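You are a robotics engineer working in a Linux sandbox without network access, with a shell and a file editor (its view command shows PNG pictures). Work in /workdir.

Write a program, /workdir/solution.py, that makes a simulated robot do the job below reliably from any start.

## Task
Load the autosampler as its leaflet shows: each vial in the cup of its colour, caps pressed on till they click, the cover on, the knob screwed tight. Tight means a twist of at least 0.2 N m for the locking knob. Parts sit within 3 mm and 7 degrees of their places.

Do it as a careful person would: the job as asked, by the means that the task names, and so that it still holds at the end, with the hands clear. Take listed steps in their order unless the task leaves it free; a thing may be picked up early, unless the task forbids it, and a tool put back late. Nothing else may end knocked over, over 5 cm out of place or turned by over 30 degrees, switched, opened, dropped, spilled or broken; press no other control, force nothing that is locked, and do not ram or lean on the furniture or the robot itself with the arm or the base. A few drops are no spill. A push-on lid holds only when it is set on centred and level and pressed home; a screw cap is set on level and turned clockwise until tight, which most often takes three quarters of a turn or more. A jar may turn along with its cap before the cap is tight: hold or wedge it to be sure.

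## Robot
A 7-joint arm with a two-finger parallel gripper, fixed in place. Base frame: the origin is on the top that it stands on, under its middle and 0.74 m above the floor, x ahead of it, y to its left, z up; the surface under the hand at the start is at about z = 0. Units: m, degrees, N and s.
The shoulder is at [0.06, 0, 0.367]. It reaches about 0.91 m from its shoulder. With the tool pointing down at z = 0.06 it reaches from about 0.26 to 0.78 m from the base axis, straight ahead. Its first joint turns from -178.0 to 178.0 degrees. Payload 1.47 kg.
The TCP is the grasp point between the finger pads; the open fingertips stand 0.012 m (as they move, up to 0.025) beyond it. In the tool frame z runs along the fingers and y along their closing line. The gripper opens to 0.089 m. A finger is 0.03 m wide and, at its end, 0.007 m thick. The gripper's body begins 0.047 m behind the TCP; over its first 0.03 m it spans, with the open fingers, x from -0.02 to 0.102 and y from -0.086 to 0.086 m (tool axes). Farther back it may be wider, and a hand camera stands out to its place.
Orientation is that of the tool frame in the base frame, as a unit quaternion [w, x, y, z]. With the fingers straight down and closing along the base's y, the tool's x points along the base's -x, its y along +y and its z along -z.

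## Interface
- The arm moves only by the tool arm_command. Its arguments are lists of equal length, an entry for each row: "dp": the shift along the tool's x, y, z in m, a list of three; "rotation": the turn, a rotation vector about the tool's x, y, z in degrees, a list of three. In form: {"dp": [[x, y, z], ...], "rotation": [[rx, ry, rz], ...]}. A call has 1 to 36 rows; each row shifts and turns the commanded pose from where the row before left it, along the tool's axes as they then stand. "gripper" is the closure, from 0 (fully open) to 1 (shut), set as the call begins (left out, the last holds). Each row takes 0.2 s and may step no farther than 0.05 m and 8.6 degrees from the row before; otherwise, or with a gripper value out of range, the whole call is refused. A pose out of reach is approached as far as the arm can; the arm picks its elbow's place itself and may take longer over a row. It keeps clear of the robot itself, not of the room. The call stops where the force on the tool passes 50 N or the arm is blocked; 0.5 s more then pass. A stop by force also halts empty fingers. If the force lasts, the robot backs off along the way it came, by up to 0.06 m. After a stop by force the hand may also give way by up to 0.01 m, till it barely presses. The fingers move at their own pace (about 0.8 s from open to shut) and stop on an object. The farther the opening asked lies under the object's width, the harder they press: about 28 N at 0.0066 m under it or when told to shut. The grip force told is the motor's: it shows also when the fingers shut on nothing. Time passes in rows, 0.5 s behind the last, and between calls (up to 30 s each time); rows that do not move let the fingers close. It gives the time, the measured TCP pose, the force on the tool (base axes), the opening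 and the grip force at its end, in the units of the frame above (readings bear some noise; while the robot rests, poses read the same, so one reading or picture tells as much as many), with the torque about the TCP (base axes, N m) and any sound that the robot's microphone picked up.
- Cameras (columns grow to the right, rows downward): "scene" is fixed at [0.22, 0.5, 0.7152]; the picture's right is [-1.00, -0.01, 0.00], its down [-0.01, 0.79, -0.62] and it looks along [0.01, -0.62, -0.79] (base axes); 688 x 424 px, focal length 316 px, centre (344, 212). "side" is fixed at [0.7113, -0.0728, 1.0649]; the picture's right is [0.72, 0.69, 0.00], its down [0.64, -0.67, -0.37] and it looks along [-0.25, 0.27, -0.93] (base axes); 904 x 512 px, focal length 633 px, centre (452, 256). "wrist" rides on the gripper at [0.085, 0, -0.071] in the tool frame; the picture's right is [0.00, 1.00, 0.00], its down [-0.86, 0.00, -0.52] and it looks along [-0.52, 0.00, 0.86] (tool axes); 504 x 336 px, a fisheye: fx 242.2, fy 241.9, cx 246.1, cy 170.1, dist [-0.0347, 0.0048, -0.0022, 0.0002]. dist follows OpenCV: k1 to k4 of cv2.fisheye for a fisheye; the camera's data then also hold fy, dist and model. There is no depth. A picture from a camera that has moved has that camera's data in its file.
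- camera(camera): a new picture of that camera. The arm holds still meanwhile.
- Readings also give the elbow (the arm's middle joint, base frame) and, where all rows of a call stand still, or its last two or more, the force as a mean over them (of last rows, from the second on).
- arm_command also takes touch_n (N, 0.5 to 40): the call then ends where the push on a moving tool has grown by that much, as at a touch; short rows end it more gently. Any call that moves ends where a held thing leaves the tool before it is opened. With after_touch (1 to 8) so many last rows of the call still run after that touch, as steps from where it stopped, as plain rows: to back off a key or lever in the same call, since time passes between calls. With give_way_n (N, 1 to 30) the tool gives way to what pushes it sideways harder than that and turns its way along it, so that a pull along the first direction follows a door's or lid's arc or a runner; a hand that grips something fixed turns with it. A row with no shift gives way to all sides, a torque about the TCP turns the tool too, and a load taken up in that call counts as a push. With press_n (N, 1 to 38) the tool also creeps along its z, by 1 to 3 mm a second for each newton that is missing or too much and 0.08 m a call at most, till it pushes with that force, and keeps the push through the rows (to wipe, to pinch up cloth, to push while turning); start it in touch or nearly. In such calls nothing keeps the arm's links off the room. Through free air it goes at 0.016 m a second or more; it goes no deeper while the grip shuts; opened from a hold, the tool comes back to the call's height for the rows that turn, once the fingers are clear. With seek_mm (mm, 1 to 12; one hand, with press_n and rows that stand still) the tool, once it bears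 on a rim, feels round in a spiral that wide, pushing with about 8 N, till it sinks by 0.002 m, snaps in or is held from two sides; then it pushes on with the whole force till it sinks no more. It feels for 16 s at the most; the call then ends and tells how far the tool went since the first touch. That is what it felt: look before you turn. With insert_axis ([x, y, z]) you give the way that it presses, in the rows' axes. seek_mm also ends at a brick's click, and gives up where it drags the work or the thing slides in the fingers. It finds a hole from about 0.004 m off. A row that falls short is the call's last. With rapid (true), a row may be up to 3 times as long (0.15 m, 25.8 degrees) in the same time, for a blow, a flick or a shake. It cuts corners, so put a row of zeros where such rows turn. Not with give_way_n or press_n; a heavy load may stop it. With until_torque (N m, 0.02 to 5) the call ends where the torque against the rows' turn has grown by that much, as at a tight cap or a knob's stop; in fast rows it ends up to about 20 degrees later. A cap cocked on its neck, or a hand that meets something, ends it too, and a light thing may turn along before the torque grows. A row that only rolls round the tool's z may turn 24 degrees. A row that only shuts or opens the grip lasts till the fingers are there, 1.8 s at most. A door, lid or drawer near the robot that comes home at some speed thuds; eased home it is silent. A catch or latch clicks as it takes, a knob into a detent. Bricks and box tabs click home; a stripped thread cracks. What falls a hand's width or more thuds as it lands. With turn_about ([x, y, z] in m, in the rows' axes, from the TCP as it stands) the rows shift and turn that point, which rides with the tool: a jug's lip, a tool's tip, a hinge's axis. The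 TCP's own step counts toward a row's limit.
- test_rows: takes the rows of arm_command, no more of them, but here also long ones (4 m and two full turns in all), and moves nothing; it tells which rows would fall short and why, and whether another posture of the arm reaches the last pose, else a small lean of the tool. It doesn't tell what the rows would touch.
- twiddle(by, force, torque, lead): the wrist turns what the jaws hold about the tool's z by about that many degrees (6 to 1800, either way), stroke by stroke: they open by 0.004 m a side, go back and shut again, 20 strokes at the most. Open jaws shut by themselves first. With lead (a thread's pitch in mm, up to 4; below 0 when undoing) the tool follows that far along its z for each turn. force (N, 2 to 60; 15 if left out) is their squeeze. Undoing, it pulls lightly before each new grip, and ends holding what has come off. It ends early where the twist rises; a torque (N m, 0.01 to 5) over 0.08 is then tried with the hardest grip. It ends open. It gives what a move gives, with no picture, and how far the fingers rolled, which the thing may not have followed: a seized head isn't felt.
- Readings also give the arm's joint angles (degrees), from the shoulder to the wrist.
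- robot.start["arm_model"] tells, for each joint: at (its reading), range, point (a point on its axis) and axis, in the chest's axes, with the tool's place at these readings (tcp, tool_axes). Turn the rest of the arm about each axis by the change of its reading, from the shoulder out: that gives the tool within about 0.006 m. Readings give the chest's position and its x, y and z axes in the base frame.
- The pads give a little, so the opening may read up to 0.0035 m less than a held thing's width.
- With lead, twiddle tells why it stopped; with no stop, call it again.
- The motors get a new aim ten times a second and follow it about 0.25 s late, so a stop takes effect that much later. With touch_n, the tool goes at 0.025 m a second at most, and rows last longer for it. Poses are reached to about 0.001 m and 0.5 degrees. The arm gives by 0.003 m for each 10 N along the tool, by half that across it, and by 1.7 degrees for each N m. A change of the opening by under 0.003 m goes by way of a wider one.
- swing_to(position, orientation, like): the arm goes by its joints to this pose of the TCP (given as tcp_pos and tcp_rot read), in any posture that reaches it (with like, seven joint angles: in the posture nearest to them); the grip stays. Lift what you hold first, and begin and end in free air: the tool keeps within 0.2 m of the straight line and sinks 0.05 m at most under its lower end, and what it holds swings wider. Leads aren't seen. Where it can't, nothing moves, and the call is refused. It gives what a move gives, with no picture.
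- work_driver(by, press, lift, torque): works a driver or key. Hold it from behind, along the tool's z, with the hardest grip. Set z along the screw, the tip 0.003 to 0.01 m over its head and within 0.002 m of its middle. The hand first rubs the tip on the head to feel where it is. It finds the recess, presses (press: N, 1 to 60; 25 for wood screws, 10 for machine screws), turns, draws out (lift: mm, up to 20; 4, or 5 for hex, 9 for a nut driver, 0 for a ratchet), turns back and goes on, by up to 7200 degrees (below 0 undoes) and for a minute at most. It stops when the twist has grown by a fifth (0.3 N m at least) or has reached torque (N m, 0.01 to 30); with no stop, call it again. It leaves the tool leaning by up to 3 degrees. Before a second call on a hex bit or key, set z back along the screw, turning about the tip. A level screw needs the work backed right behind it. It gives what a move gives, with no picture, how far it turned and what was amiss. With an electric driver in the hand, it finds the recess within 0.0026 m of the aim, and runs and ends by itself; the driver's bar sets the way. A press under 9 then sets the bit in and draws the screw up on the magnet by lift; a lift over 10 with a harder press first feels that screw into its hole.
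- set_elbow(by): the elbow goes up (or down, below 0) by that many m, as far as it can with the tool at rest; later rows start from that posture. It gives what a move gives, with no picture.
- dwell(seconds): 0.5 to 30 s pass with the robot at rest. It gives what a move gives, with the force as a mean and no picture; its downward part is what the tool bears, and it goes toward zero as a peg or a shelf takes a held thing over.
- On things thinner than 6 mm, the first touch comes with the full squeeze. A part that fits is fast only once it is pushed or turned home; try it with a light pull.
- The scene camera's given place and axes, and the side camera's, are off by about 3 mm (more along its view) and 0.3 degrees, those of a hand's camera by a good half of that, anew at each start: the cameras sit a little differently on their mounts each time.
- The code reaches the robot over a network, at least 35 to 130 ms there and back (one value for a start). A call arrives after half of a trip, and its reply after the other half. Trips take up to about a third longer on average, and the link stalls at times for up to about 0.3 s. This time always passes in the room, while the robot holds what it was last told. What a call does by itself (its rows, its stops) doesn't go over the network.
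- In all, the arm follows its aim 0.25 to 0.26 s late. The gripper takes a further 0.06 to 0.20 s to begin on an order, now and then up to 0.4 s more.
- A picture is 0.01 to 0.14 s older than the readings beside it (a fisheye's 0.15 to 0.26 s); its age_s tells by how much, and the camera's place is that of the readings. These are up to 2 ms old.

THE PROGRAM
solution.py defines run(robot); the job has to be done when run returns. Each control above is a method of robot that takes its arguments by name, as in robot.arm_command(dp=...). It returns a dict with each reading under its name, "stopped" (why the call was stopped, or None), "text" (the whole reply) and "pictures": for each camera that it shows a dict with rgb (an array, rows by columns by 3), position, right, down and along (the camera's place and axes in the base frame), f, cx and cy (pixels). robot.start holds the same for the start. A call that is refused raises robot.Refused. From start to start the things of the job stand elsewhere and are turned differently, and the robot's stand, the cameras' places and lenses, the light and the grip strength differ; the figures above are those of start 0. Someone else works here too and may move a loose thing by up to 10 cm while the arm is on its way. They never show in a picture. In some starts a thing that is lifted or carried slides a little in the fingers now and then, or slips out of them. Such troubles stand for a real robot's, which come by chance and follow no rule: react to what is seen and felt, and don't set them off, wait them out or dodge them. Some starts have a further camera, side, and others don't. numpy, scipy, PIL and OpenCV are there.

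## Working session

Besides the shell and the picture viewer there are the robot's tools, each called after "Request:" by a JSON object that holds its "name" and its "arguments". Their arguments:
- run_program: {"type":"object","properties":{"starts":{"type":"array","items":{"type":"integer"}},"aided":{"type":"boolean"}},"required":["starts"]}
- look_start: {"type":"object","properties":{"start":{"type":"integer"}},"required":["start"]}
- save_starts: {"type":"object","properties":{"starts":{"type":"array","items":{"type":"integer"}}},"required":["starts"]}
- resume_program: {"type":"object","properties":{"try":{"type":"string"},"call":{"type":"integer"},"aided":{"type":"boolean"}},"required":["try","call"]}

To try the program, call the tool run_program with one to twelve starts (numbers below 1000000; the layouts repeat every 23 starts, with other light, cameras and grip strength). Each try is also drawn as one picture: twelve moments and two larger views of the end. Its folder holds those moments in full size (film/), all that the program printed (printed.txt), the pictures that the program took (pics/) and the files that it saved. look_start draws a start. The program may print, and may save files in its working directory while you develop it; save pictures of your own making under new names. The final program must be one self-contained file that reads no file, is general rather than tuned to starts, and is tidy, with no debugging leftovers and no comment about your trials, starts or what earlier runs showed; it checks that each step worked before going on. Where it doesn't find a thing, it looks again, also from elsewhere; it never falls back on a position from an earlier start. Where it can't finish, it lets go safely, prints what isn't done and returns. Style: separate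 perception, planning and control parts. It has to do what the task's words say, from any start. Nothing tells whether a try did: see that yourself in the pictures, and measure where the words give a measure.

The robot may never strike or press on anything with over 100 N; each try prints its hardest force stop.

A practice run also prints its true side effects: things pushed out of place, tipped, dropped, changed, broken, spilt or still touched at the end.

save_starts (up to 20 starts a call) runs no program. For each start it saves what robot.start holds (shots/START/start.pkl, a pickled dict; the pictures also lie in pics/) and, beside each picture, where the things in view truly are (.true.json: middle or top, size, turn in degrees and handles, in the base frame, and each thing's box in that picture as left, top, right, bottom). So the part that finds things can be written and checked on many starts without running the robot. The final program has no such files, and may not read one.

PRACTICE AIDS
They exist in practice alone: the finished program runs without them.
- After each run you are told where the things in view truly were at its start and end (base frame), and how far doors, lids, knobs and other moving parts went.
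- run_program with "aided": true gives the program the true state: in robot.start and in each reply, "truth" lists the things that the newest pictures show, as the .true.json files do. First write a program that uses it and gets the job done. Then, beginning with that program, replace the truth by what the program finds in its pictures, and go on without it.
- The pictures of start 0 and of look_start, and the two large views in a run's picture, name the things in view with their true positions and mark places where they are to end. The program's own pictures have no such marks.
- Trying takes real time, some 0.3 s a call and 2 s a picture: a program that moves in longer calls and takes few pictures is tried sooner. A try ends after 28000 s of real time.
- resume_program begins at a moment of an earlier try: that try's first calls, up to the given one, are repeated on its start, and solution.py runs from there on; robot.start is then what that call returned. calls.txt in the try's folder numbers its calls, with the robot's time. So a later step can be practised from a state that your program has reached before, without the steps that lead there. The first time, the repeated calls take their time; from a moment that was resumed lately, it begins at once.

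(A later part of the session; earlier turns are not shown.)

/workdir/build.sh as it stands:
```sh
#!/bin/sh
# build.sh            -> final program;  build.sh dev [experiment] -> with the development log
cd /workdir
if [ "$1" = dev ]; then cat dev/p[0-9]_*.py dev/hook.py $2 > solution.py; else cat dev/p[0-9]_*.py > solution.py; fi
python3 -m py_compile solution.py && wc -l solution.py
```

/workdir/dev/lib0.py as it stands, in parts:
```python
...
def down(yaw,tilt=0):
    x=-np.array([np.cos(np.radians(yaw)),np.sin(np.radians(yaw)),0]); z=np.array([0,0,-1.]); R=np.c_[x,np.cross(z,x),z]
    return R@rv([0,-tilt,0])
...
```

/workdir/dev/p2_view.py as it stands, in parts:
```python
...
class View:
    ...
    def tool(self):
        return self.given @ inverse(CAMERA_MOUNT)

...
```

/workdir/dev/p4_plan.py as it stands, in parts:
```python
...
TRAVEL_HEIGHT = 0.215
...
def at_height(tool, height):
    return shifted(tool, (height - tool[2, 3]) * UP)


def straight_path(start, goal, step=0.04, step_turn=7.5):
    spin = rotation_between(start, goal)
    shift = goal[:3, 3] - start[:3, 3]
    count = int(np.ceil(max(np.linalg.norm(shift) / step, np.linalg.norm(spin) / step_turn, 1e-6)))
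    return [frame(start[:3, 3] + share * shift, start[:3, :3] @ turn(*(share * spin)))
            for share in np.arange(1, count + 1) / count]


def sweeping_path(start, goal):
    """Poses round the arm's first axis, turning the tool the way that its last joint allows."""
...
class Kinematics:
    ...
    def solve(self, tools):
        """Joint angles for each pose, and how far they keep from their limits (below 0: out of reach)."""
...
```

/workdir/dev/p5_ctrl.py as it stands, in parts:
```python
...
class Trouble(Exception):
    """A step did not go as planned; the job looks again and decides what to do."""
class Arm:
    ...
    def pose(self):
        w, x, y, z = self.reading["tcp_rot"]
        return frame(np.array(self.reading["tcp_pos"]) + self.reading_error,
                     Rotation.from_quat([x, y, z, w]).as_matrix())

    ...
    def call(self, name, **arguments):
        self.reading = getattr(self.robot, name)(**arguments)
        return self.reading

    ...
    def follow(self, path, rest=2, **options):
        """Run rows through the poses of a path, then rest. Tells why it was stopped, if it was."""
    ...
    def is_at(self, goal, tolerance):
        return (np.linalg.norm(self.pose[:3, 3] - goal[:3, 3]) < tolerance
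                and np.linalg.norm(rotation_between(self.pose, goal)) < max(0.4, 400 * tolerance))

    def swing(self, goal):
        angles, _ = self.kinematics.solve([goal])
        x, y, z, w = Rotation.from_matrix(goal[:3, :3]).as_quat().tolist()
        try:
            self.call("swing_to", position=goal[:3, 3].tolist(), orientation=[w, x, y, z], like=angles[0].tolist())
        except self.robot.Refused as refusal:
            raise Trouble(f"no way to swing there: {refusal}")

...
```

```bash
cd /workdir; cat dev/p4_plan.py dev/p5_ctrl.py
```

```text
# =============================================================================
# Planning
# =============================================================================

SHOULDER = np.array([0.06, 0.0, 0.0])
STAND = ((-0.14, -0.13, 0.065), (0.14, 0.21, 0.10))
TRAVEL_HEIGHT = 0.215
ROLL_LIMIT = 150.0


def tool_pose(position, yaw, tilt=0.0):
    """Fingers down, the camera's side toward yaw, the tips tilted toward that side."""
    return frame(position, turn(z=yaw) @ np.diag([1.0, -1.0, -1.0]) @ turn(y=tilt))


def yaw_of(tool):
    return wrap(bearing(tool[:2, 1]) + 90.0)


def tilt_of(tool):
    return float(np.degrees(np.arctan2(tool[2, 0], -tool[2, 2])))


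def azimuth(position):
    return bearing(position[:3] - SHOULDER)


def roll_of(tool):
    """The tool's yaw from the arm's own direction, which the last joint has to give."""
    return wrap(yaw_of(tool) - azimuth(tool[:3, 3]))


def backed_off(tool, distance):
    return tool @ frame([0.0, 0.0, -distance])


def at_height(tool, height):
    return shifted(tool, (height - tool[2, 3]) * UP)


def straight_path(start, goal, step=0.04, step_turn=7.5):
    spin = rotation_between(start, goal)
    shift = goal[:3, 3] - start[:3, 3]
    count = int(np.ceil(max(np.linalg.norm(shift) / step, np.linalg.norm(spin) / step_turn, 1e-6)))
    return [frame(start[:3, 3] + share * shift, start[:3, :3] @ turn(*(share * spin)))
            for share in np.arange(1, count + 1) / count]


def sweeping_path(start, goal):
    """Poses round the arm's first axis, turning the tool the way that its last joint allows."""
    ends = np.array([(level_distance(tool[:3, 3], SHOULDER), azimuth(tool[:3, 3]), tool[2, 3],
                      roll_of(tool), tilt_of(tool)) for tool in (start, goal)])
    change = ends[1] - ends[0]
    length = np.linalg.norm([change[0], np.radians(change[1]) * ends[:, 0].max(), change[2]])
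    count = int(np.ceil(max(length / 0.04, np.hypot(change[1] + change[3], change[4]) / 7.5, 1e-6)))
    stops = ends[0] + (np.arange(1, count) / count)[:, None] * change
    return [tool_pose(SHOULDER + radius * heading(way) + z * UP, way + roll, tilt)
            for radius, way, z, roll, tilt in stops] + [goal]


class Kinematics:
    """The arm's joints, solved for many poses at once in the posture with the elbow up."""

    def __init__(self, start):
        model = start["arm_model"]
        chest = frame(start["chest position"], np.array(start["chest axes"]).T)
        self.zero, self.limits = np.radians(model["at"]), np.radians(model["range"])
        self.points = apply(chest, model["point"])
        self.axes = unit(np.array(model["axis"]) @ chest[:3, :3].T)
        self.tool = chest @ frame(model["tcp"], np.array(model["tool_axes"]).T)

    def forward(self, angles):
        pose = np.tile(np.eye(4), (len(angles), 1, 1))
        points, axes = [], []
        for point, axis, change in zip(self.points, self.axes, (angles - self.zero).T):
            points.append(pose[:, :3, :3] @ point + pose[:, :3, 3])
            axes.append(pose[:, :3, :3] @ axis)
            joint = np.tile(np.eye(4), (len(angles), 1, 1))
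            joint[:, :3, :3] = Rotation.from_rotvec(np.outer(change, axis)).as_matrix()
            joint[:, :3, 3] = point - joint[:, :3, :3] @ point
            pose = pose @ joint
        return pose @ self.tool, np.stack(points, 1), np.stack(axes, 1)

    def solve(self, tools):
        """Joint angles for each pose, and how far they keep from their limits (below 0: out of reach)."""
        angles = np.radians([(azimuth(t[:3, 3]), 25, 0, 110, 0, 45, -roll_of(t)) for t in tools])
        tools = np.array(tools)
        calm = np.zeros((len(tools), 1, 7))
        calm[:, 0, 2], calm[:, 0, 4] = 0.02, 0.0
        for _ in range(25):
            reached, points, axes = self.forward(angles)
            spin = Rotation.from_matrix(tools[:, :3, :3] @ reached[:, :3, :3].transpose(0, 2, 1)).as_rotvec()
            error = np.hstack([tools[:, :3, 3] - reached[:, :3, 3], 0.3 * spin, -0.02 * angles[:, 2:3]])
            motion = np.concatenate([np.cross(axes, reached[:, None, :3, 3] - points), 0.3 * axes], 2)
            slopes = np.concatenate([motion.transpose(0, 2, 1), calm], 1)
            back = slopes.transpose(0, 2, 1)
            step = np.linalg.solve(back @ slopes + 2e-5 * np.eye(7), back @ error[..., None])[..., 0]
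            angles = np.clip(angles + np.clip(step, -0.3, 0.3), *self.limits.T)
        angles, limits = np.degrees(angles), np.degrees(self.limits)
        margin = np.minimum(angles - limits[:, 0], limits[:, 1] - angles)
        margin[:, 3] = np.minimum(margin[:, 3], angles[:, 3] - 35.0)
        margin[:, [4, 6]] -= 15.0
        return angles, np.where(np.linalg.norm(error[:, :6], axis=1) < 5e-4, margin.min(1), -1.0)


def box_distance(points, low, high):
    beyond = np.maximum(np.array(low) - points, points - np.array(high))
    return np.linalg.norm(np.maximum(beyond, 0.0), axis=-1) + np.minimum(beyond.max(-1), 0.0)


def solid_distance(points, solid):
    x, y, radius, bottom, top = solid
    outward = np.hypot(points[..., 0] - x, points[..., 1] - y) - radius
    beyond = np.maximum(bottom - points[..., 2], points[..., 2] - top)
    return np.hypot(np.maximum(outward, 0), np.maximum(beyond, 0)) + np.minimum(np.maximum(outward, beyond), 0)


@functools.lru_cache
def hand_points(gap):
    """Points over the surface of the hand and the wrist."""
    clouds = []
    wrist = np.array([[(-0.05, -0.05, -0.30), (0.05, 0.05, -0.17)]])
    for low, high in np.concatenate([hand_boxes(gap), wrist]):
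        step = 0.006 if high[2] > -0.03 else 0.011 if high[2] > -0.07 else 0.025
        points = grid(*(np.linspace(a, b, int(np.ceil((b - a) / step)) + 1) for a, b in zip(low, high)))
        clouds.append(points[box_distance(points, low, high) > -1e-6])
    return np.concatenate(clouds)


def shape_points(shape):
    """Points over the side of each of a shape's cylinders."""
    return np.array([(x, y, z) + radius * heading(angle) for x, y, radius, bottom, top in shape.solids
                     for z in np.linspace(bottom, top, 4) for angle in np.arange(0, 360, 0.4 / radius)])


class Surroundings:
    """What the hand has to keep clear of: the fixtures and the given (shape, pose) pairs."""

    def __init__(self, station, things):
        self.to_station = inverse(station)
        self.things = [(shape, pose[:3, 3], inverse(pose)) for shape, pose in things]
        self.to_leaflet = inverse(station @ frame([0.0, LEAFLET_FOOT, 0.0], turn(x=-LEAFLET_LEAN)))

    def over_floor(self, points):
        """Height of the lowest point over the bench, the tray or its lip."""
        x, y, z = apply(self.to_station, points).T
        beyond = np.maximum.reduce([TRAY[0] - x, x - TRAY[1], TRAY[2] - y, y - TRAY[3]])
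        floor = np.select([beyond > 0.003, beyond > -TRAY_LIP_WIDTH - 0.003], [0.0, TRAY_LIP], TRAY_FLOOR)
        return float((z - floor).min())

    def clearance(self, points):
        """Distance from the points to the nearest fixture or thing."""
        local = apply(self.to_station, points)
        half = HOUSING_HALF
        gaps = [box_distance(local, (-half, -half, -1.0), (half, half, HOUSING_TOP)),
                solid_distance(local, (0, 0, 0.050, 0.0, PLATTER_TOP)),
                solid_distance(local, (0, 0, 0.006, 0.0, SPINDLE_TOP)),
                WALL_Y - local[:, 1] - 0.01,
                box_distance(apply(self.to_leaflet, points), (LEAFLET_X[0], 0.0, -0.1),
                             (LEAFLET_X[1], 0.2, LEAFLET_LENGTH)) - 0.006,
                box_distance(points, *STAND) - 0.003,
                solid_distance(points, (0.0, 0.0, 0.115, -1.0, 0.1)),
                solid_distance(points, (*SHOULDER[:2], 0.075, 0.1, 0.5))]
        low, high = points.min(0), points.max(0)
        for shape, position, to_shape in self.things:
            if box_distance(position, low, high) < shape.radius + shape.height + 0.02:
                near = apply(to_shape, points[np.linalg.norm(points - position, axis=1) < shape.radius + 0.09])
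                gaps += [solid_distance(near, solid) for solid in shape.solids if len(near)]
        return float(min(gap.min() for gap in gaps))

    def hand_clearance(self, tools, gap):
        """The least clearance of the hand over these poses; below 0 if it would touch the floor."""
        points = np.concatenate([apply(tool, hand_points(round(gap, 3))) for tool in tools])
        height = self.over_floor(points)
        return self.clearance(points) if height > 0.0008 else height - 0.001


def best_pose(kinematics, options, judge, tries=60):
    """The best of some (cost, tool poses) options that the arm reaches; judge adds a cost or gives None."""
    if not options:
        return None
    margins = kinematics.solve([tool for _, tools in options for tool in tools])[1]
    margins = margins.reshape(len(options), -1).min(1)
    reachable = sorted(((cost + 2.0 * max(0.0, 12.0 - margin), index)
                        for index, ((cost, _), margin) in enumerate(zip(options, margins)) if margin > 2.0))
    best = (np.inf, None)
    for cost, index in reachable:
        if cost >= best[0]:
            break
        extra = judge(options[index][1])
        if extra is not None and cost + extra < best[0]:
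            best = (cost + extra, options[index][1])
    return best[1]


def plan_look(kinematics, surroundings, target, distance, roll=0.0, tilt=0.0):
    """A pose, near this roll and tilt, whose picture has the target in its free upper part."""
    options = []
    for own_roll, own_tilt, stretch in grid(spread(ROLL_LIMIT, 15.0), np.arange(-30, 51, 10), [1.0, 1.25, 1.5]):
        tool = tool_pose((0, 0, 0), azimuth(target) + own_roll, own_tilt)
        in_tool = CAMERA_MOUNT[:3, 3] + distance * stretch * (turn(y=-19.0) @ UP)
        tool = shifted(tool, target - tool[:3, :3] @ in_tool)
        if abs(roll_of(tool)) <= ROLL_LIMIT:
            options.append((0.3 * abs(own_roll - roll) + abs(own_tilt - tilt) + 80 * (stretch - 1), [tool]))
    found = best_pose(kinematics, options, lambda tools: 0.0 if surroundings.hand_clearance(
        [tools[0], shifted(tools[0], 0.06 * UP)], FULL_GAP) > 0.015 else None)
    return found and found[0]


# =============================================================================
# Control
# =============================================================================

class Trouble(Exception):
    """A step did not go as planned; the job looks again and decides what to do."""


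class Arm:
    """Moves the tool to poses in the base frame and takes pictures."""

    def __init__(self, robot):
        self.robot = robot
        self.kinematics = Kinematics(robot.start)
        self.mount_error = np.eye(4)
        self.reading_error = np.zeros(3)
        self.reading = robot.start

    @property
    def pose(self):
        w, x, y, z = self.reading["tcp_rot"]
        return frame(np.array(self.reading["tcp_pos"]) + self.reading_error,
                     Rotation.from_quat([x, y, z, w]).as_matrix())

    @property
    def gap(self):
        return self.reading["finger_gap"]

    def call(self, name, **arguments):
        self.reading = getattr(self.robot, name)(**arguments)
        return self.reading

    def look(self):
        view = View(self.robot.camera(camera="wrist")["pictures"]["wrist"], self.gap, self.mount_error)
        self.reading_error = view.tool[:3, 3] - self.reading["tcp_pos"]
        return view

    def follow(self, path, rest=2, **options):
        """Run rows through the poses of a path, then rest. Tells why it was stopped, if it was."""
        rows = [np.r_[(inverse(a) @ b)[:3, 3], rotation_between(a, b)] for a, b in zip([self.pose] + path, path)]
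        rows = np.array(rows + [np.zeros(6)] * rest)
        for first in range(0, len(rows), 36):
            part = rows[first:first + 36]
            self.call("arm_command", dp=part[:, :3].tolist(), rotation=part[:, 3:].tolist(), **options)
            if self.reading["stopped"]:
                break
        return self.reading["stopped"]

    def is_at(self, goal, tolerance):
        return (np.linalg.norm(self.pose[:3, 3] - goal[:3, 3]) < tolerance
                and np.linalg.norm(rotation_between(self.pose, goal)) < max(0.4, 400 * tolerance))

    def swing(self, goal):
        angles, _ = self.kinematics.solve([goal])
        x, y, z, w = Rotation.from_matrix(goal[:3, :3]).as_quat().tolist()
        try:
            self.call("swing_to", position=goal[:3, 3].tolist(), orientation=[w, x, y, z], like=angles[0].tolist())
        except self.robot.Refused as refusal:
            raise Trouble(f"no way to swing there: {refusal}")

    def travel(self, goal, height=TRAVEL_HEIGHT):
        """Go up, across and down to a pose."""
        start = self.pose
        above = [at_height(tool, max(height, tool[2, 3])) for tool in (start, goal)]
        path = straight_path(start, above[0]) + sweeping_path(*above) + straight_path(above[1], goal)
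        self.follow(path)
        if not self.is_at(goal, 0.012):
            self.follow(straight_path(self.pose, at_height(self.pose, max(self.pose[2, 3], 0.27))))
            self.swing(at_height(goal, max(goal[2, 3], 0.27)))
            self.follow(straight_path(self.pose, goal))
            if not self.is_at(goal, 0.012):
                raise Trouble("the arm does not get there")
```

```bash
cd /workdir; cat dev/hook.py dev/devutil.py dev/e4.py tmp/last.sh tmp/lastm.py tmp/mont.py
```

```text
# ---- development log
import json as _json, time as _time
np.set_printoptions(precision=4, suppress=True, linewidth=170)
_call, _look = Arm.call, Arm.look
_log = open("log.txt", "a")
_n = [0]
def log(*a):
    print(*a, file=_log, flush=True)
def _logged_call(self, name, **k):
    r = _call(self, name, **k); _n[0] += 1
    skip = ('text', 'pictures', 'truth', 'tcp_pos', 'tcp_rot', 'ft_force', 'wrist_torque', 'finger_gap', 'grip_force', 'joint angles', 'elbow', 'chest position', 'chest axes', 'clock', 'stopped', "joints allow a turn about the tool's z of")
    extra = {a: (b[:110] if isinstance(b, str) else b) for a, b in r.items() if a not in skip}
    opts = {a: (np.round(b, 3).tolist() if not isinstance(b, bool) else b) for a, b in k.items() if a not in ('dp', 'rotation', 'position', 'orientation', 'like')}
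    log('  #%d %.1f %s n%d %s ->' % (_n[0], r['clock'], name[:5], len(k.get('dp', [])), opts or ''), np.round(self.pose[:3, 3] * 1e3, 1), 'r%.0f t%.1f' % (roll_of(self.pose), tilt_of(self.pose)),
        'F', r['ft_force'], 'Tz', r['wrist_torque'][2], 'g%.1f/%.0f' % (r['finger_gap'] * 1e3, r['grip_force']), np.round(r['joint angles']).astype(int).tolist(), extra or '')
    return r
_pics = [0]
def _logged_look(self):
    v = _look(self); _n[0] += 1; _pics[0] += 1; v.number = _pics[0]
    log('  #%d picture %d' % (_n[0], _pics[0]))
    with open('views.jsonl', 'a') as f:
        f.write(_json.dumps(dict(gap=self.gap, mount=self.mount_error.tolist(), clock=self.reading['clock'])) + '\n')
    return v
Arm.call, Arm.look = _logged_call, _logged_look
import sys,json,glob,pickle,time,os,subprocess
sys.path.insert(0,'/workdir/tmp')
from mont import mont
for _f in sorted(glob.glob('/workdir/dev/p[0-9]_*.py')): exec(compile(open(_f).read(),_f,'exec'))
np.set_printoptions(precision=4,suppress=True,linewidth=170)
def loadpic(path):
    d=json.load(open(path[:-4]+'.json')); d['rgb']=cv2.imread(path)[...,::-1].copy(); return d
def draw(view,items,scale=2,crop=None):
    im=cv2.resize(np.clip(view.rgb,0,255).astype(np.uint8)[...,::-1],None,fx=scale,fy=scale,interpolation=cv2.INTER_CUBIC)
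    for it in items:
        s,p=it[:2]
        pts,_,_=outline(s,p,view,held=len(it)>2 and it[2] is True)
        if len(pts)==0: continue
        uv=(view.project(apply(p,pts))+0.5)*scale-0.5
        for u in uv: cv2.circle(im,(int(u[0]*16),int(u[1]*16)),12,(255,0,255),-1,cv2.LINE_AA,4)
        if len(it)>2 and isinstance(it[2],str): cv2.putText(im,it[2],(int(uv[:,0].max()),int(uv[:,1].min())),0,0.45,(0,255,255),1)
    if crop is not None:
        c=((view.project(np.array(crop[0]))+0.5)*scale).astype(int); h=crop[1]
        im=cv2.copyMakeBorder(im,h,h,h,h,0)[max(c[1],0):max(c[1],0)+2*h,max(c[0],0):max(c[0],0)+2*h]
        if im.shape[:2]!=(2*h,2*h): im=np.zeros((2*h,2*h,3),np.uint8)
    return im
from tr import truth
def true_station(i):
    cov=[x for x in truth(i%23) if x['name']=='carousel cover'][0]
    return frame(cov['centre'][:2]+[0],turn(z=cov['yaw']))@frame([-0.195,-0.025,0])
def run(robot):
    arm = Arm(robot)
    views = [View(p, arm.gap if n == 'wrist' else None) for n, p in robot.start['pictures'].items()]
    station = rough_station(views)
    log('station', station.tolist())
    world = Surroundings(station, [])
    here = apply(station, [0, 0, 0.06])
    plan = [(here, 0.30, 0, 0), (here, 0.21, -130, 10), (here, 0.21, -45, -15), (here, 0.21, 45, 15), (here, 0.21, 130, -10)]
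    for k, (x, y) in enumerate([(-0.3, 0.0), (-0.27, -0.25), (0, -0.25), (0.27, -0.25), (0.36, 0.02)]):
        for roll in ((60, -60) if k % 2 == 0 else (-60, 60)):
            plan.append((apply(station, [x, y, 0.01]), 0.32, roll, 0))
    for target, d, roll, tilt in plan:
        t = _time.time(); pose = plan_look(arm.kinematics, world, target, d, roll, tilt)
        log('look', target, roll, tilt, round(_time.time() - t, 2), None if pose is None else np.round(arm.kinematics.solve([pose])[0][0]))
        if pose is None: continue
        try: arm.travel(pose); arm.look()
        except Trouble as e: log('TROUBLE', e)
ls -d /workdir/runs/* | tail -1
import sys,glob; sys.path.insert(0,'/workdir/tmp')
from mont import *
d=sys.argv[1]; a,b=int(sys.argv[2]),int(sys.argv[3]); s=float(sys.argv[4]); cols=int(sys.argv[5])
f=sorted(glob.glob(d+'/pics/*wrist.png'))[a:b]
mont(f,cols,sys.argv[6] if len(sys.argv)>6 else '/workdir/tmp/m1.png',size=(int(504*s),int(336*s)),labels=[x.split('/')[-1][:-10] for x in f])
import cv2,numpy as np,sys
def mont(files,cols,out,size=None,labels=None):
    ims=[cv2.imread(f) if isinstance(f,str) else f for f in files]
    if size is None: size=(ims[0].shape[1],ims[0].shape[0])
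    ims=[cv2.resize(i,size,interpolation=cv2.INTER_AREA if i.shape[1]>size[0] else cv2.INTER_CUBIC) for i in ims]
    if labels:
        for i,l in zip(ims,labels): cv2.putText(i,str(l),(5,18),0,0.6,(0,255,255),2)
    while len(ims)%cols: ims.append(np.zeros_like(ims[0]))
    cv2.imwrite(out,np.vstack([np.hstack(ims[i:i+cols]) for i in range(0,len(ims),cols)]))
```

```bash
cd /workdir; ls -R runs | head -80; ls -R shots/0 start0 pics; cat tmp/tr.py; cat runs/008_start1/log.txt | head -60
```

```text
runs:
003_start0
004_start0
005_start0
006_start0
007_start0
008_start1
008_start2

runs/003_start0:
calls.txt
film.png
printed.txt
solution.py

runs/004_start0:
calls.txt
film.png
printed.txt
solution.py

runs/005_start0:
calls.txt
film.png
printed.txt
solution.py

runs/006_start0:
calls.txt
film.png
printed.txt
solution.py

runs/007_start0:
calls.txt
film.png
printed.txt
solution.py

runs/008_start1:
calls.txt
film.png
log.txt
printed.txt
solution.py
views.jsonl

runs/008_start2:
calls.txt
film.png
log.txt
printed.txt
solution.py
views.jsonl
pics:

shots/0:
pics
start.pkl

shots/0/pics:
000_scene.json
000_scene.png
000_scene.true.json
000_side.json
000_side.png
000_side.true.json
000_wrist.json
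000_wrist.png
000_wrist.true.json

start0:
pics

start0/pics:
000_scene.json
000_scene.png
000_side.json
000_side.png
000_wrist.json
000_wrist.png
import json,pickle,numpy as np
def truth(i):
    out=[]
    for c in ['side','scene','wrist']:
        try: t=json.load(open(f'/workdir/shots/{i}/pics/000_{c}.true.json'))['things']
        except FileNotFoundError: continue
        for x in t:
            if not any(y['name']==x['name'] and y.get('centre')==x.get('centre') for y in out): out.append(x)
    return out
station [[-1.0, -1.2246467991473532e-16, 0.0, 0.4600000000000011], [1.2246467991473532e-16, -1.0, 0.0, -0.3719999999999992], [0.0, 0.0, 1.0, 0.0], [0.0, 0.0, 0.0, 1.0]]
look [ 0.46  -0.372  0.06 ] 0 0 0.29 [-43.  20.  -0. 101.  -0.  60.  -0.]
  #1 6.7 arm_c n23  -> [ 469.  -379.4  274.1] r-0 t-0.1 F [0.9, -1.4, -0.5] Tz -0.03 g88.8/0 [-47, 20, 4, 101, -1, 60, 1] {'mean force': [0.24, -0.03, -0.01]}
  #2 picture 1
look [ 0.46  -0.372  0.06 ] -130 10 0.31 [-38.  35.  -0.  92.  -7.  61. 144.]
  #3 12.2 arm_c n23  -> [ 498.9 -371.5  181.1] r-137 t10.2 F [-0.5, -0.2, -0.3] Tz 0.0 g88.8/0 [-25, 36, -16, 92, 2, 61, 138] {'mean force': [-0.18, 0.14, -0.27]}
  #4 picture 2
look [ 0.46  -0.372  0.06 ] -45 -15 0.33 [-50.  40.   0.  83.  13.  74.  33.]
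  #5 16.5 arm_c n17  -> [ 460.2 -398.7  185.3] r-43 t-20.0 F [-0.4, 0.1, -1.1] Tz -0.01 g88.8/0 [-54, 39, 6, 84, 9, 73, 35] {'mean force': [-0.2, -0.01, -0.41]}
  #6 picture 3
look [ 0.46  -0.372  0.06 ] 45 15 0.19 [-48.  17.  -0. 123.  14.  34. -61.]
  #7 20.8 arm_c n17  -> [ 422.2 -375.2  182.8] r48 t9.9 F [0.8, 1.0, 0.7] Tz 0.02 g88.8/0 [-65, 18, 17, 123, 4, 34, -54] {'mean force': [0.22, -0.07, -0.57]}
  #8 picture 4
look [ 0.46  -0.372  0.06 ] 130 -10 0.23 [ -41.   20.   -0.  117.  -12.   36. -123.]
  #9 25.0 arm_c n17  -> [ 457.7 -367.2  188.2] r135 t-10.1 F [0.9, -0.9, 0.6] Tz 0.03 g88.8/0 [-64, 22, 25, 117, -26, 38, -114] {'mean force': [-0.03, -0.11, -0.07]}
  #10 picture 5
look [ 0.76  -0.372  0.01 ] 60 0 0.14 [-36.  57.   0.  51.  18.  61. -60.]
  #11 28.9 arm_c n15  -> [ 704.4 -389.1  237.8] r49 t20.1 F [-1.0, 0.5, 0.0] Tz 0.01 g88.8/0 [-45, 59, 21, 50, -2, 61, -52] {'mean force': [0.44, 0.09, 0.07]}
  #12 picture 6
look [ 0.76  -0.372  0.01 ] -60 0 0.15 [-20.  57.   0.  51. -18.  61.  60.]
  #13 33.1 arm_c n17  -> [ 743.2 -313.   232.5] r-49 t19.9 F [-0.9, 0.5, 0.0] Tz 0.02 g88.8/0 [-14, 57, -14, 52, -4, 60, 55] {'mean force': [-0.1, 0.04, -0.05]}
  #14 picture 7
look [ 0.73  -0.122  0.01 ] -60 0 0.17 [-12.  52.  -0.  53.  -0.  75.  59.]
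  #15 35.8 arm_c n9  -> [ 733.8 -141.6  239.5] r-59 t0.4 F [-0.1, 0.9, 0.9] Tz 0.0 g88.8/0 [-9, 51, -6, 56, 5, 73, 57] {'mean force': [-0.02, 0.59, -0.02]}
  #16 picture 8
look [ 0.73  -0.122  0.01 ] 60 0 0.17 [ -9.  52.  -0.  53.  -0.  75. -59.]
  #17 40.9 arm_c n21  -> [ 743.8 -106.4  242.6] r59 t-0.1 F [0.1, -0.6, 0.1] Tz -0.02 g88.8/0 [-15, 54, 13, 52, -11, 76, -54] {'mean force': [0.18, 0.19, -0.27]}
  #18 picture 9
look [ 0.46  -0.122  0.01 ] 60 0 0.16 [-15.  -1.   0. 133.  -0.  48. -58.]
  #19 44.0 arm_c n11  -> [ 473.6 -106.4  239.4] r58 t-0.0 F [0.2, -0.3, 0.8] Tz 0.04 g88.8/0 [-32, -1, 17, 134, 0, 47, -58] {'mean force': [-0.27, -0.03, 0.02]}
  #20 picture 10
look [ 0.46  -0.122  0.01 ] -60 0 0.15 [-19.  -1.   0. 133.  -0.  48.  58.]
  #21 49.1 arm_c n21  -> [ 463.9 -141.9  242.2] r-58 t0.0 F [-0.1, 0.0, 0.9] Tz -0.04 g88.8/0 [-33, -2, 14, 134, 0, 48, 58] {'mean force': [0.15, -0.13, 0.19]}
  #22 picture 11
look [ 0.19  -0.122  0.01 ] -60 0 0.16 [-63. -41.  -0. 166.   7.  63.  36.]
  #23 52.5 arm_c n13  -> [ 177.3 -181.4  237.9] r-46 t-10.1 F [0.6, 0.2, -0.1] Tz -0.01 g88.8/0 [-57, -42, -7, 166, 2, 63, 40] {'mean force': [-0.41, 0.16, 0.03]}
  #24 picture 12
look [ 0.19  -0.122  0.01 ] 60 0 0.15 [-23. -41.   0. 166.  -7.  63. -36.]
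  #25 57.6 arm_c n21  -> [ 245.7 -104.9  231.9] r46 t-10.0 F [-0.7, -0.6, 0.0] Tz -0.01 g88.8/0 [-19, -42, -4, 167, -10, 63, -34] {'mean force': [0.03, -0.07, -0.12]}
  #26 picture 13
look [ 0.1   -0.392  0.01 ] 60 0 0.15 [-82.  -6.  -0. 138.  -0.  47. -58.]
  #27 61.5 arm_c n15  -> [ 119.9 -397.1  239.3] r57 t-0.1 F [-0.3, -0.6, -0.2] Tz 0.04 g88.8/0 [-42, -8, -40, 139, -7, 47, -52] {'mean force': [-0.55, -0.5, 0.06]}
  #28 picture 14
look [ 0.1   -0.392  0.01 ] -60 0 0.1 [-87.  -6.  -0. 138.  -0.  47.  58.]
  #29 66.5 arm_c n21  -> [  82.8 -405.4  244.4] r-57 t-0.1 F [-0.1, 0.3, 0.1] Tz -0.02 g88.8/0 [-53, -7, -34, 138, -5, 48, 61] {'mean force': [-0.01, 0.04, 0.12]}
  #30 picture 15
```

View /workdir/start0/pics/000_side.png

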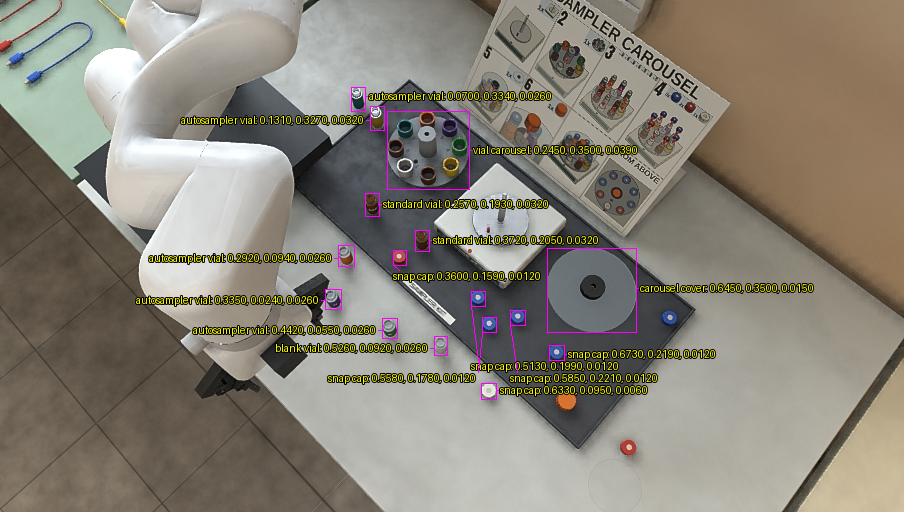

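View /workdir/tmp/m2.png

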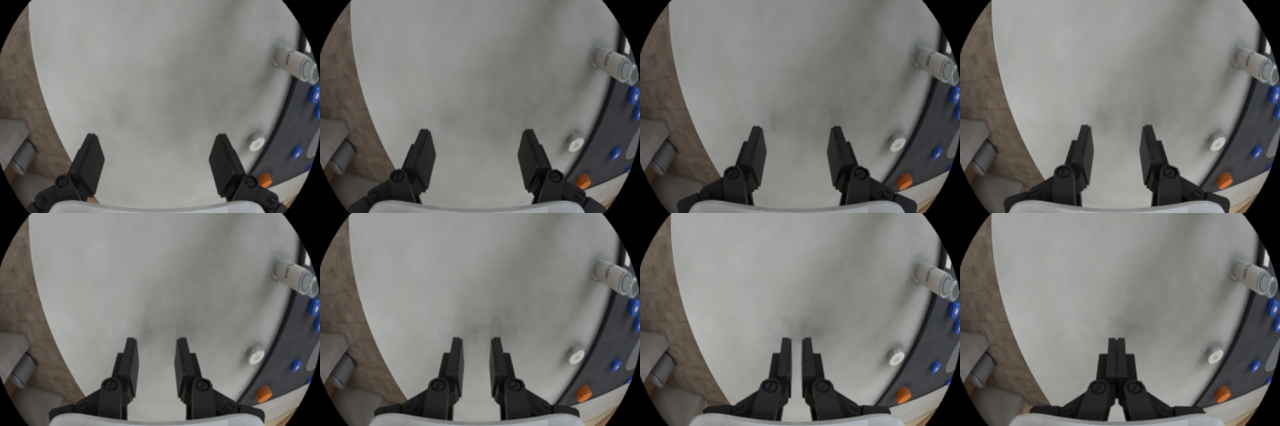

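```bash
cd /workdir; python3 - <<'E'
s=open('dev/p5_ctrl.py').read()
old=s[s.index("    def swing(self, goal):"):]
new='''    def swing(self, goal):
        """Go up, by the joints to above the goal in the posture with the elbow up, and down."""
        self.follow(straight_path(self.pose, at_height(self.pose, max(self.pose[2, 3], SWING_HEIGHT))), rest=0)
        above = at_height(goal, max(goal[2, 3], SWING_HEIGHT))
        angles, _ = self.kinematics.solve([above])
        x, y, z, w = Rotation.from_matrix(goal[:3, :3]).as_quat().tolist()
        try:
            self.call("swing_to", position=above[:3, 3].tolist(), orientation=[w, x, y, z], like=angles[0].tolist())
        except self.robot.Refused as refusal:
            raise Trouble(f"no way to swing there: {refusal}")
        self.follow(straight_path(self.pose, goal))

    def travel(self, goal, height=TRAVEL_HEIGHT):
        """Go up, across and down to a pose."""
        if abs(self.reading["joint angles"][2]) < SWIVEL_LIMIT:
            above = [at_height(tool, max(height, tool[2, 3])) for tool in (self.pose, goal)]
            self.follow(straight_path(self.pose, above[0]) + sweeping_path(*above) + straight_path(above[1], goal))
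        if not self.is_at(goal, 0.012):
            self.swing(goal)
        if not self.is_at(goal, 0.012):
            raise Trouble("the arm does not get there")


'''
open('dev/p5_ctrl.py','w').write(s.replace(old,new))
s=open('dev/p4_plan.py').read()
s=s.replace("TRAVEL_HEIGHT = 0.215\nROLL_LIMIT = 150.0","TRAVEL_HEIGHT, SWING_HEIGHT = 0.215, 0.28\nROLL_LIMIT, SWIVEL_LIMIT = 150.0, 55.0")
open('dev/p4_plan.py','w').write(s)
E
sh build.sh dev dev/e4.py; python3 - <<'E'
import pickle
for i in range(23):
    s=pickle.load(open(f'/workdir/shots/{i}/start.pkl','rb'))
    print(i,s['tcp_pos'],s['joint angles'],list(s['pictures']))
E
```

```text
826 solution.py
0 [0.4545, -0.0883, 0.3516] [-99.7, -50.6, 65.2, 123.3, 44.7, 85.5, 129.8] ['scene', 'wrist', 'side']
1 [0.2765, -0.2607, 0.3249] [-56.1, -25.5, 5.2, 141.7, 2.5, 63.7, 127.5] ['scene', 'wrist', 'side']
2 [0.4601, -0.0497, 0.2828] [-94.7, -51.7, 73.0, 130.8, 50.5, 76.6, 133.3] ['scene', 'wrist', 'side']
3 [0.2757, 0.356, 0.2876] [52.9, -7.5, 5.7, 131.9, 0.9, 55.5, -122.0] ['scene', 'wrist', 'side']
4 [0.4611, 0.0383, 0.2875] [84.4, -35.4, -70.5, 132.2, -36.7, 66.1, -145.3] ['scene', 'wrist', 'side']
5 [0.1522, 0.4457, 0.3774] [71.8, -4.4, 6.2, 113.5, 0.5, 70.9, -102.1] ['scene', 'wrist', 'side']
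6 [0.4473, 0.0957, 0.3689] [90.7, -38.7, -60.7, 123.4, -33.6, 80.0, -136.9] ['scene', 'wrist', 'side']
7 [0.458, -0.0676, 0.2991] [-97.9, -53.5, 70.8, 129.0, 50.4, 80.3, 130.1] ['scene', 'wrist', 'side']
8 [0.4061, 0.3469, 0.36] [39.5, 2.7, 5.7, 108.3, -0.3, 69.0, -134.7] ['scene', 'wrist', 'side']
9 [0.4358, 0.2618, 0.3625] [28.4, -3.5, 6.3, 115.0, 0.4, 68.5, -145.5] ['scene', 'wrist', 'side']
10 [0.2626, 0.2879, 0.3377] [46.8, -23.5, 7.2, 137.9, 3.1, 65.4, -127.9] ['scene', 'wrist', 'side']
11 [0.2123, 0.4258, 0.2937] [64.5, -1.2, 5.8, 124.0, 0.1, 57.1, -109.8] ['scene', 'wrist', 'side']
12 [0.4618, -0.0334, 0.3058] [83.7, 60.7, -110.8, 127.7, 54.8, 86.9, 131.4] ['scene', 'wrist', 'side']
13 [0.44, 0.3025, 0.321] [30.5, 3.5, 8.2, 113.9, -0.6, 62.6, -141.0] ['scene', 'wrist', 'side']
14 [0.3919, -0.019, 0.358] [72.8, -58.8, -52.7, 134.6, -43.0, 90.3, -141.7] ['scene', 'wrist', 'side']
15 [0.2907, -0.3482, 0.3455] [-61.2, -10.6, 4.4, 125.2, 0.9, 65.4, 122.8] ['scene', 'wrist', 'side']
16 [0.2521, 0.27, 0.3164] [47.3, -26.8, 6.6, 144.1, 3.3, 62.6, -128.3] ['scene', 'wrist', 'side']
17 [0.457, -0.0736, 0.3304] [-98.9, -53.5, 67.2, 125.7, 48.1, 84.6, 129.8] ['scene', 'wrist', 'side']
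18 [0.276, 0.3332, 0.3487] [51.0, -14.8, 5.5, 128.6, 1.5, 66.1, -124.3] ['scene', 'wrist', 'side']
19 [0.3339, 0.126, 0.305] [56.6, -37.2, -28.4, 149.6, -18.5, 65.3, -138.7] ['scene', 'wrist', 'side']
20 [0.3095, -0.3498, 0.3607] [-58.7, -8.8, 3.9, 120.9, 0.7, 67.9, 125.0] ['scene', 'wrist', 'side']
21 [0.2618, 0.2718, 0.3379] [45.7, -26.3, 6.8, 140.1, 3.3, 66.1, -129.5] ['scene', 'wrist', 'side']
22 [0.297, -0.3725, 0.3765] [-60.4, -6.9, 2.8, 116.4, 0.4, 70.5, 122.2] ['scene', 'wrist', 'side']
```

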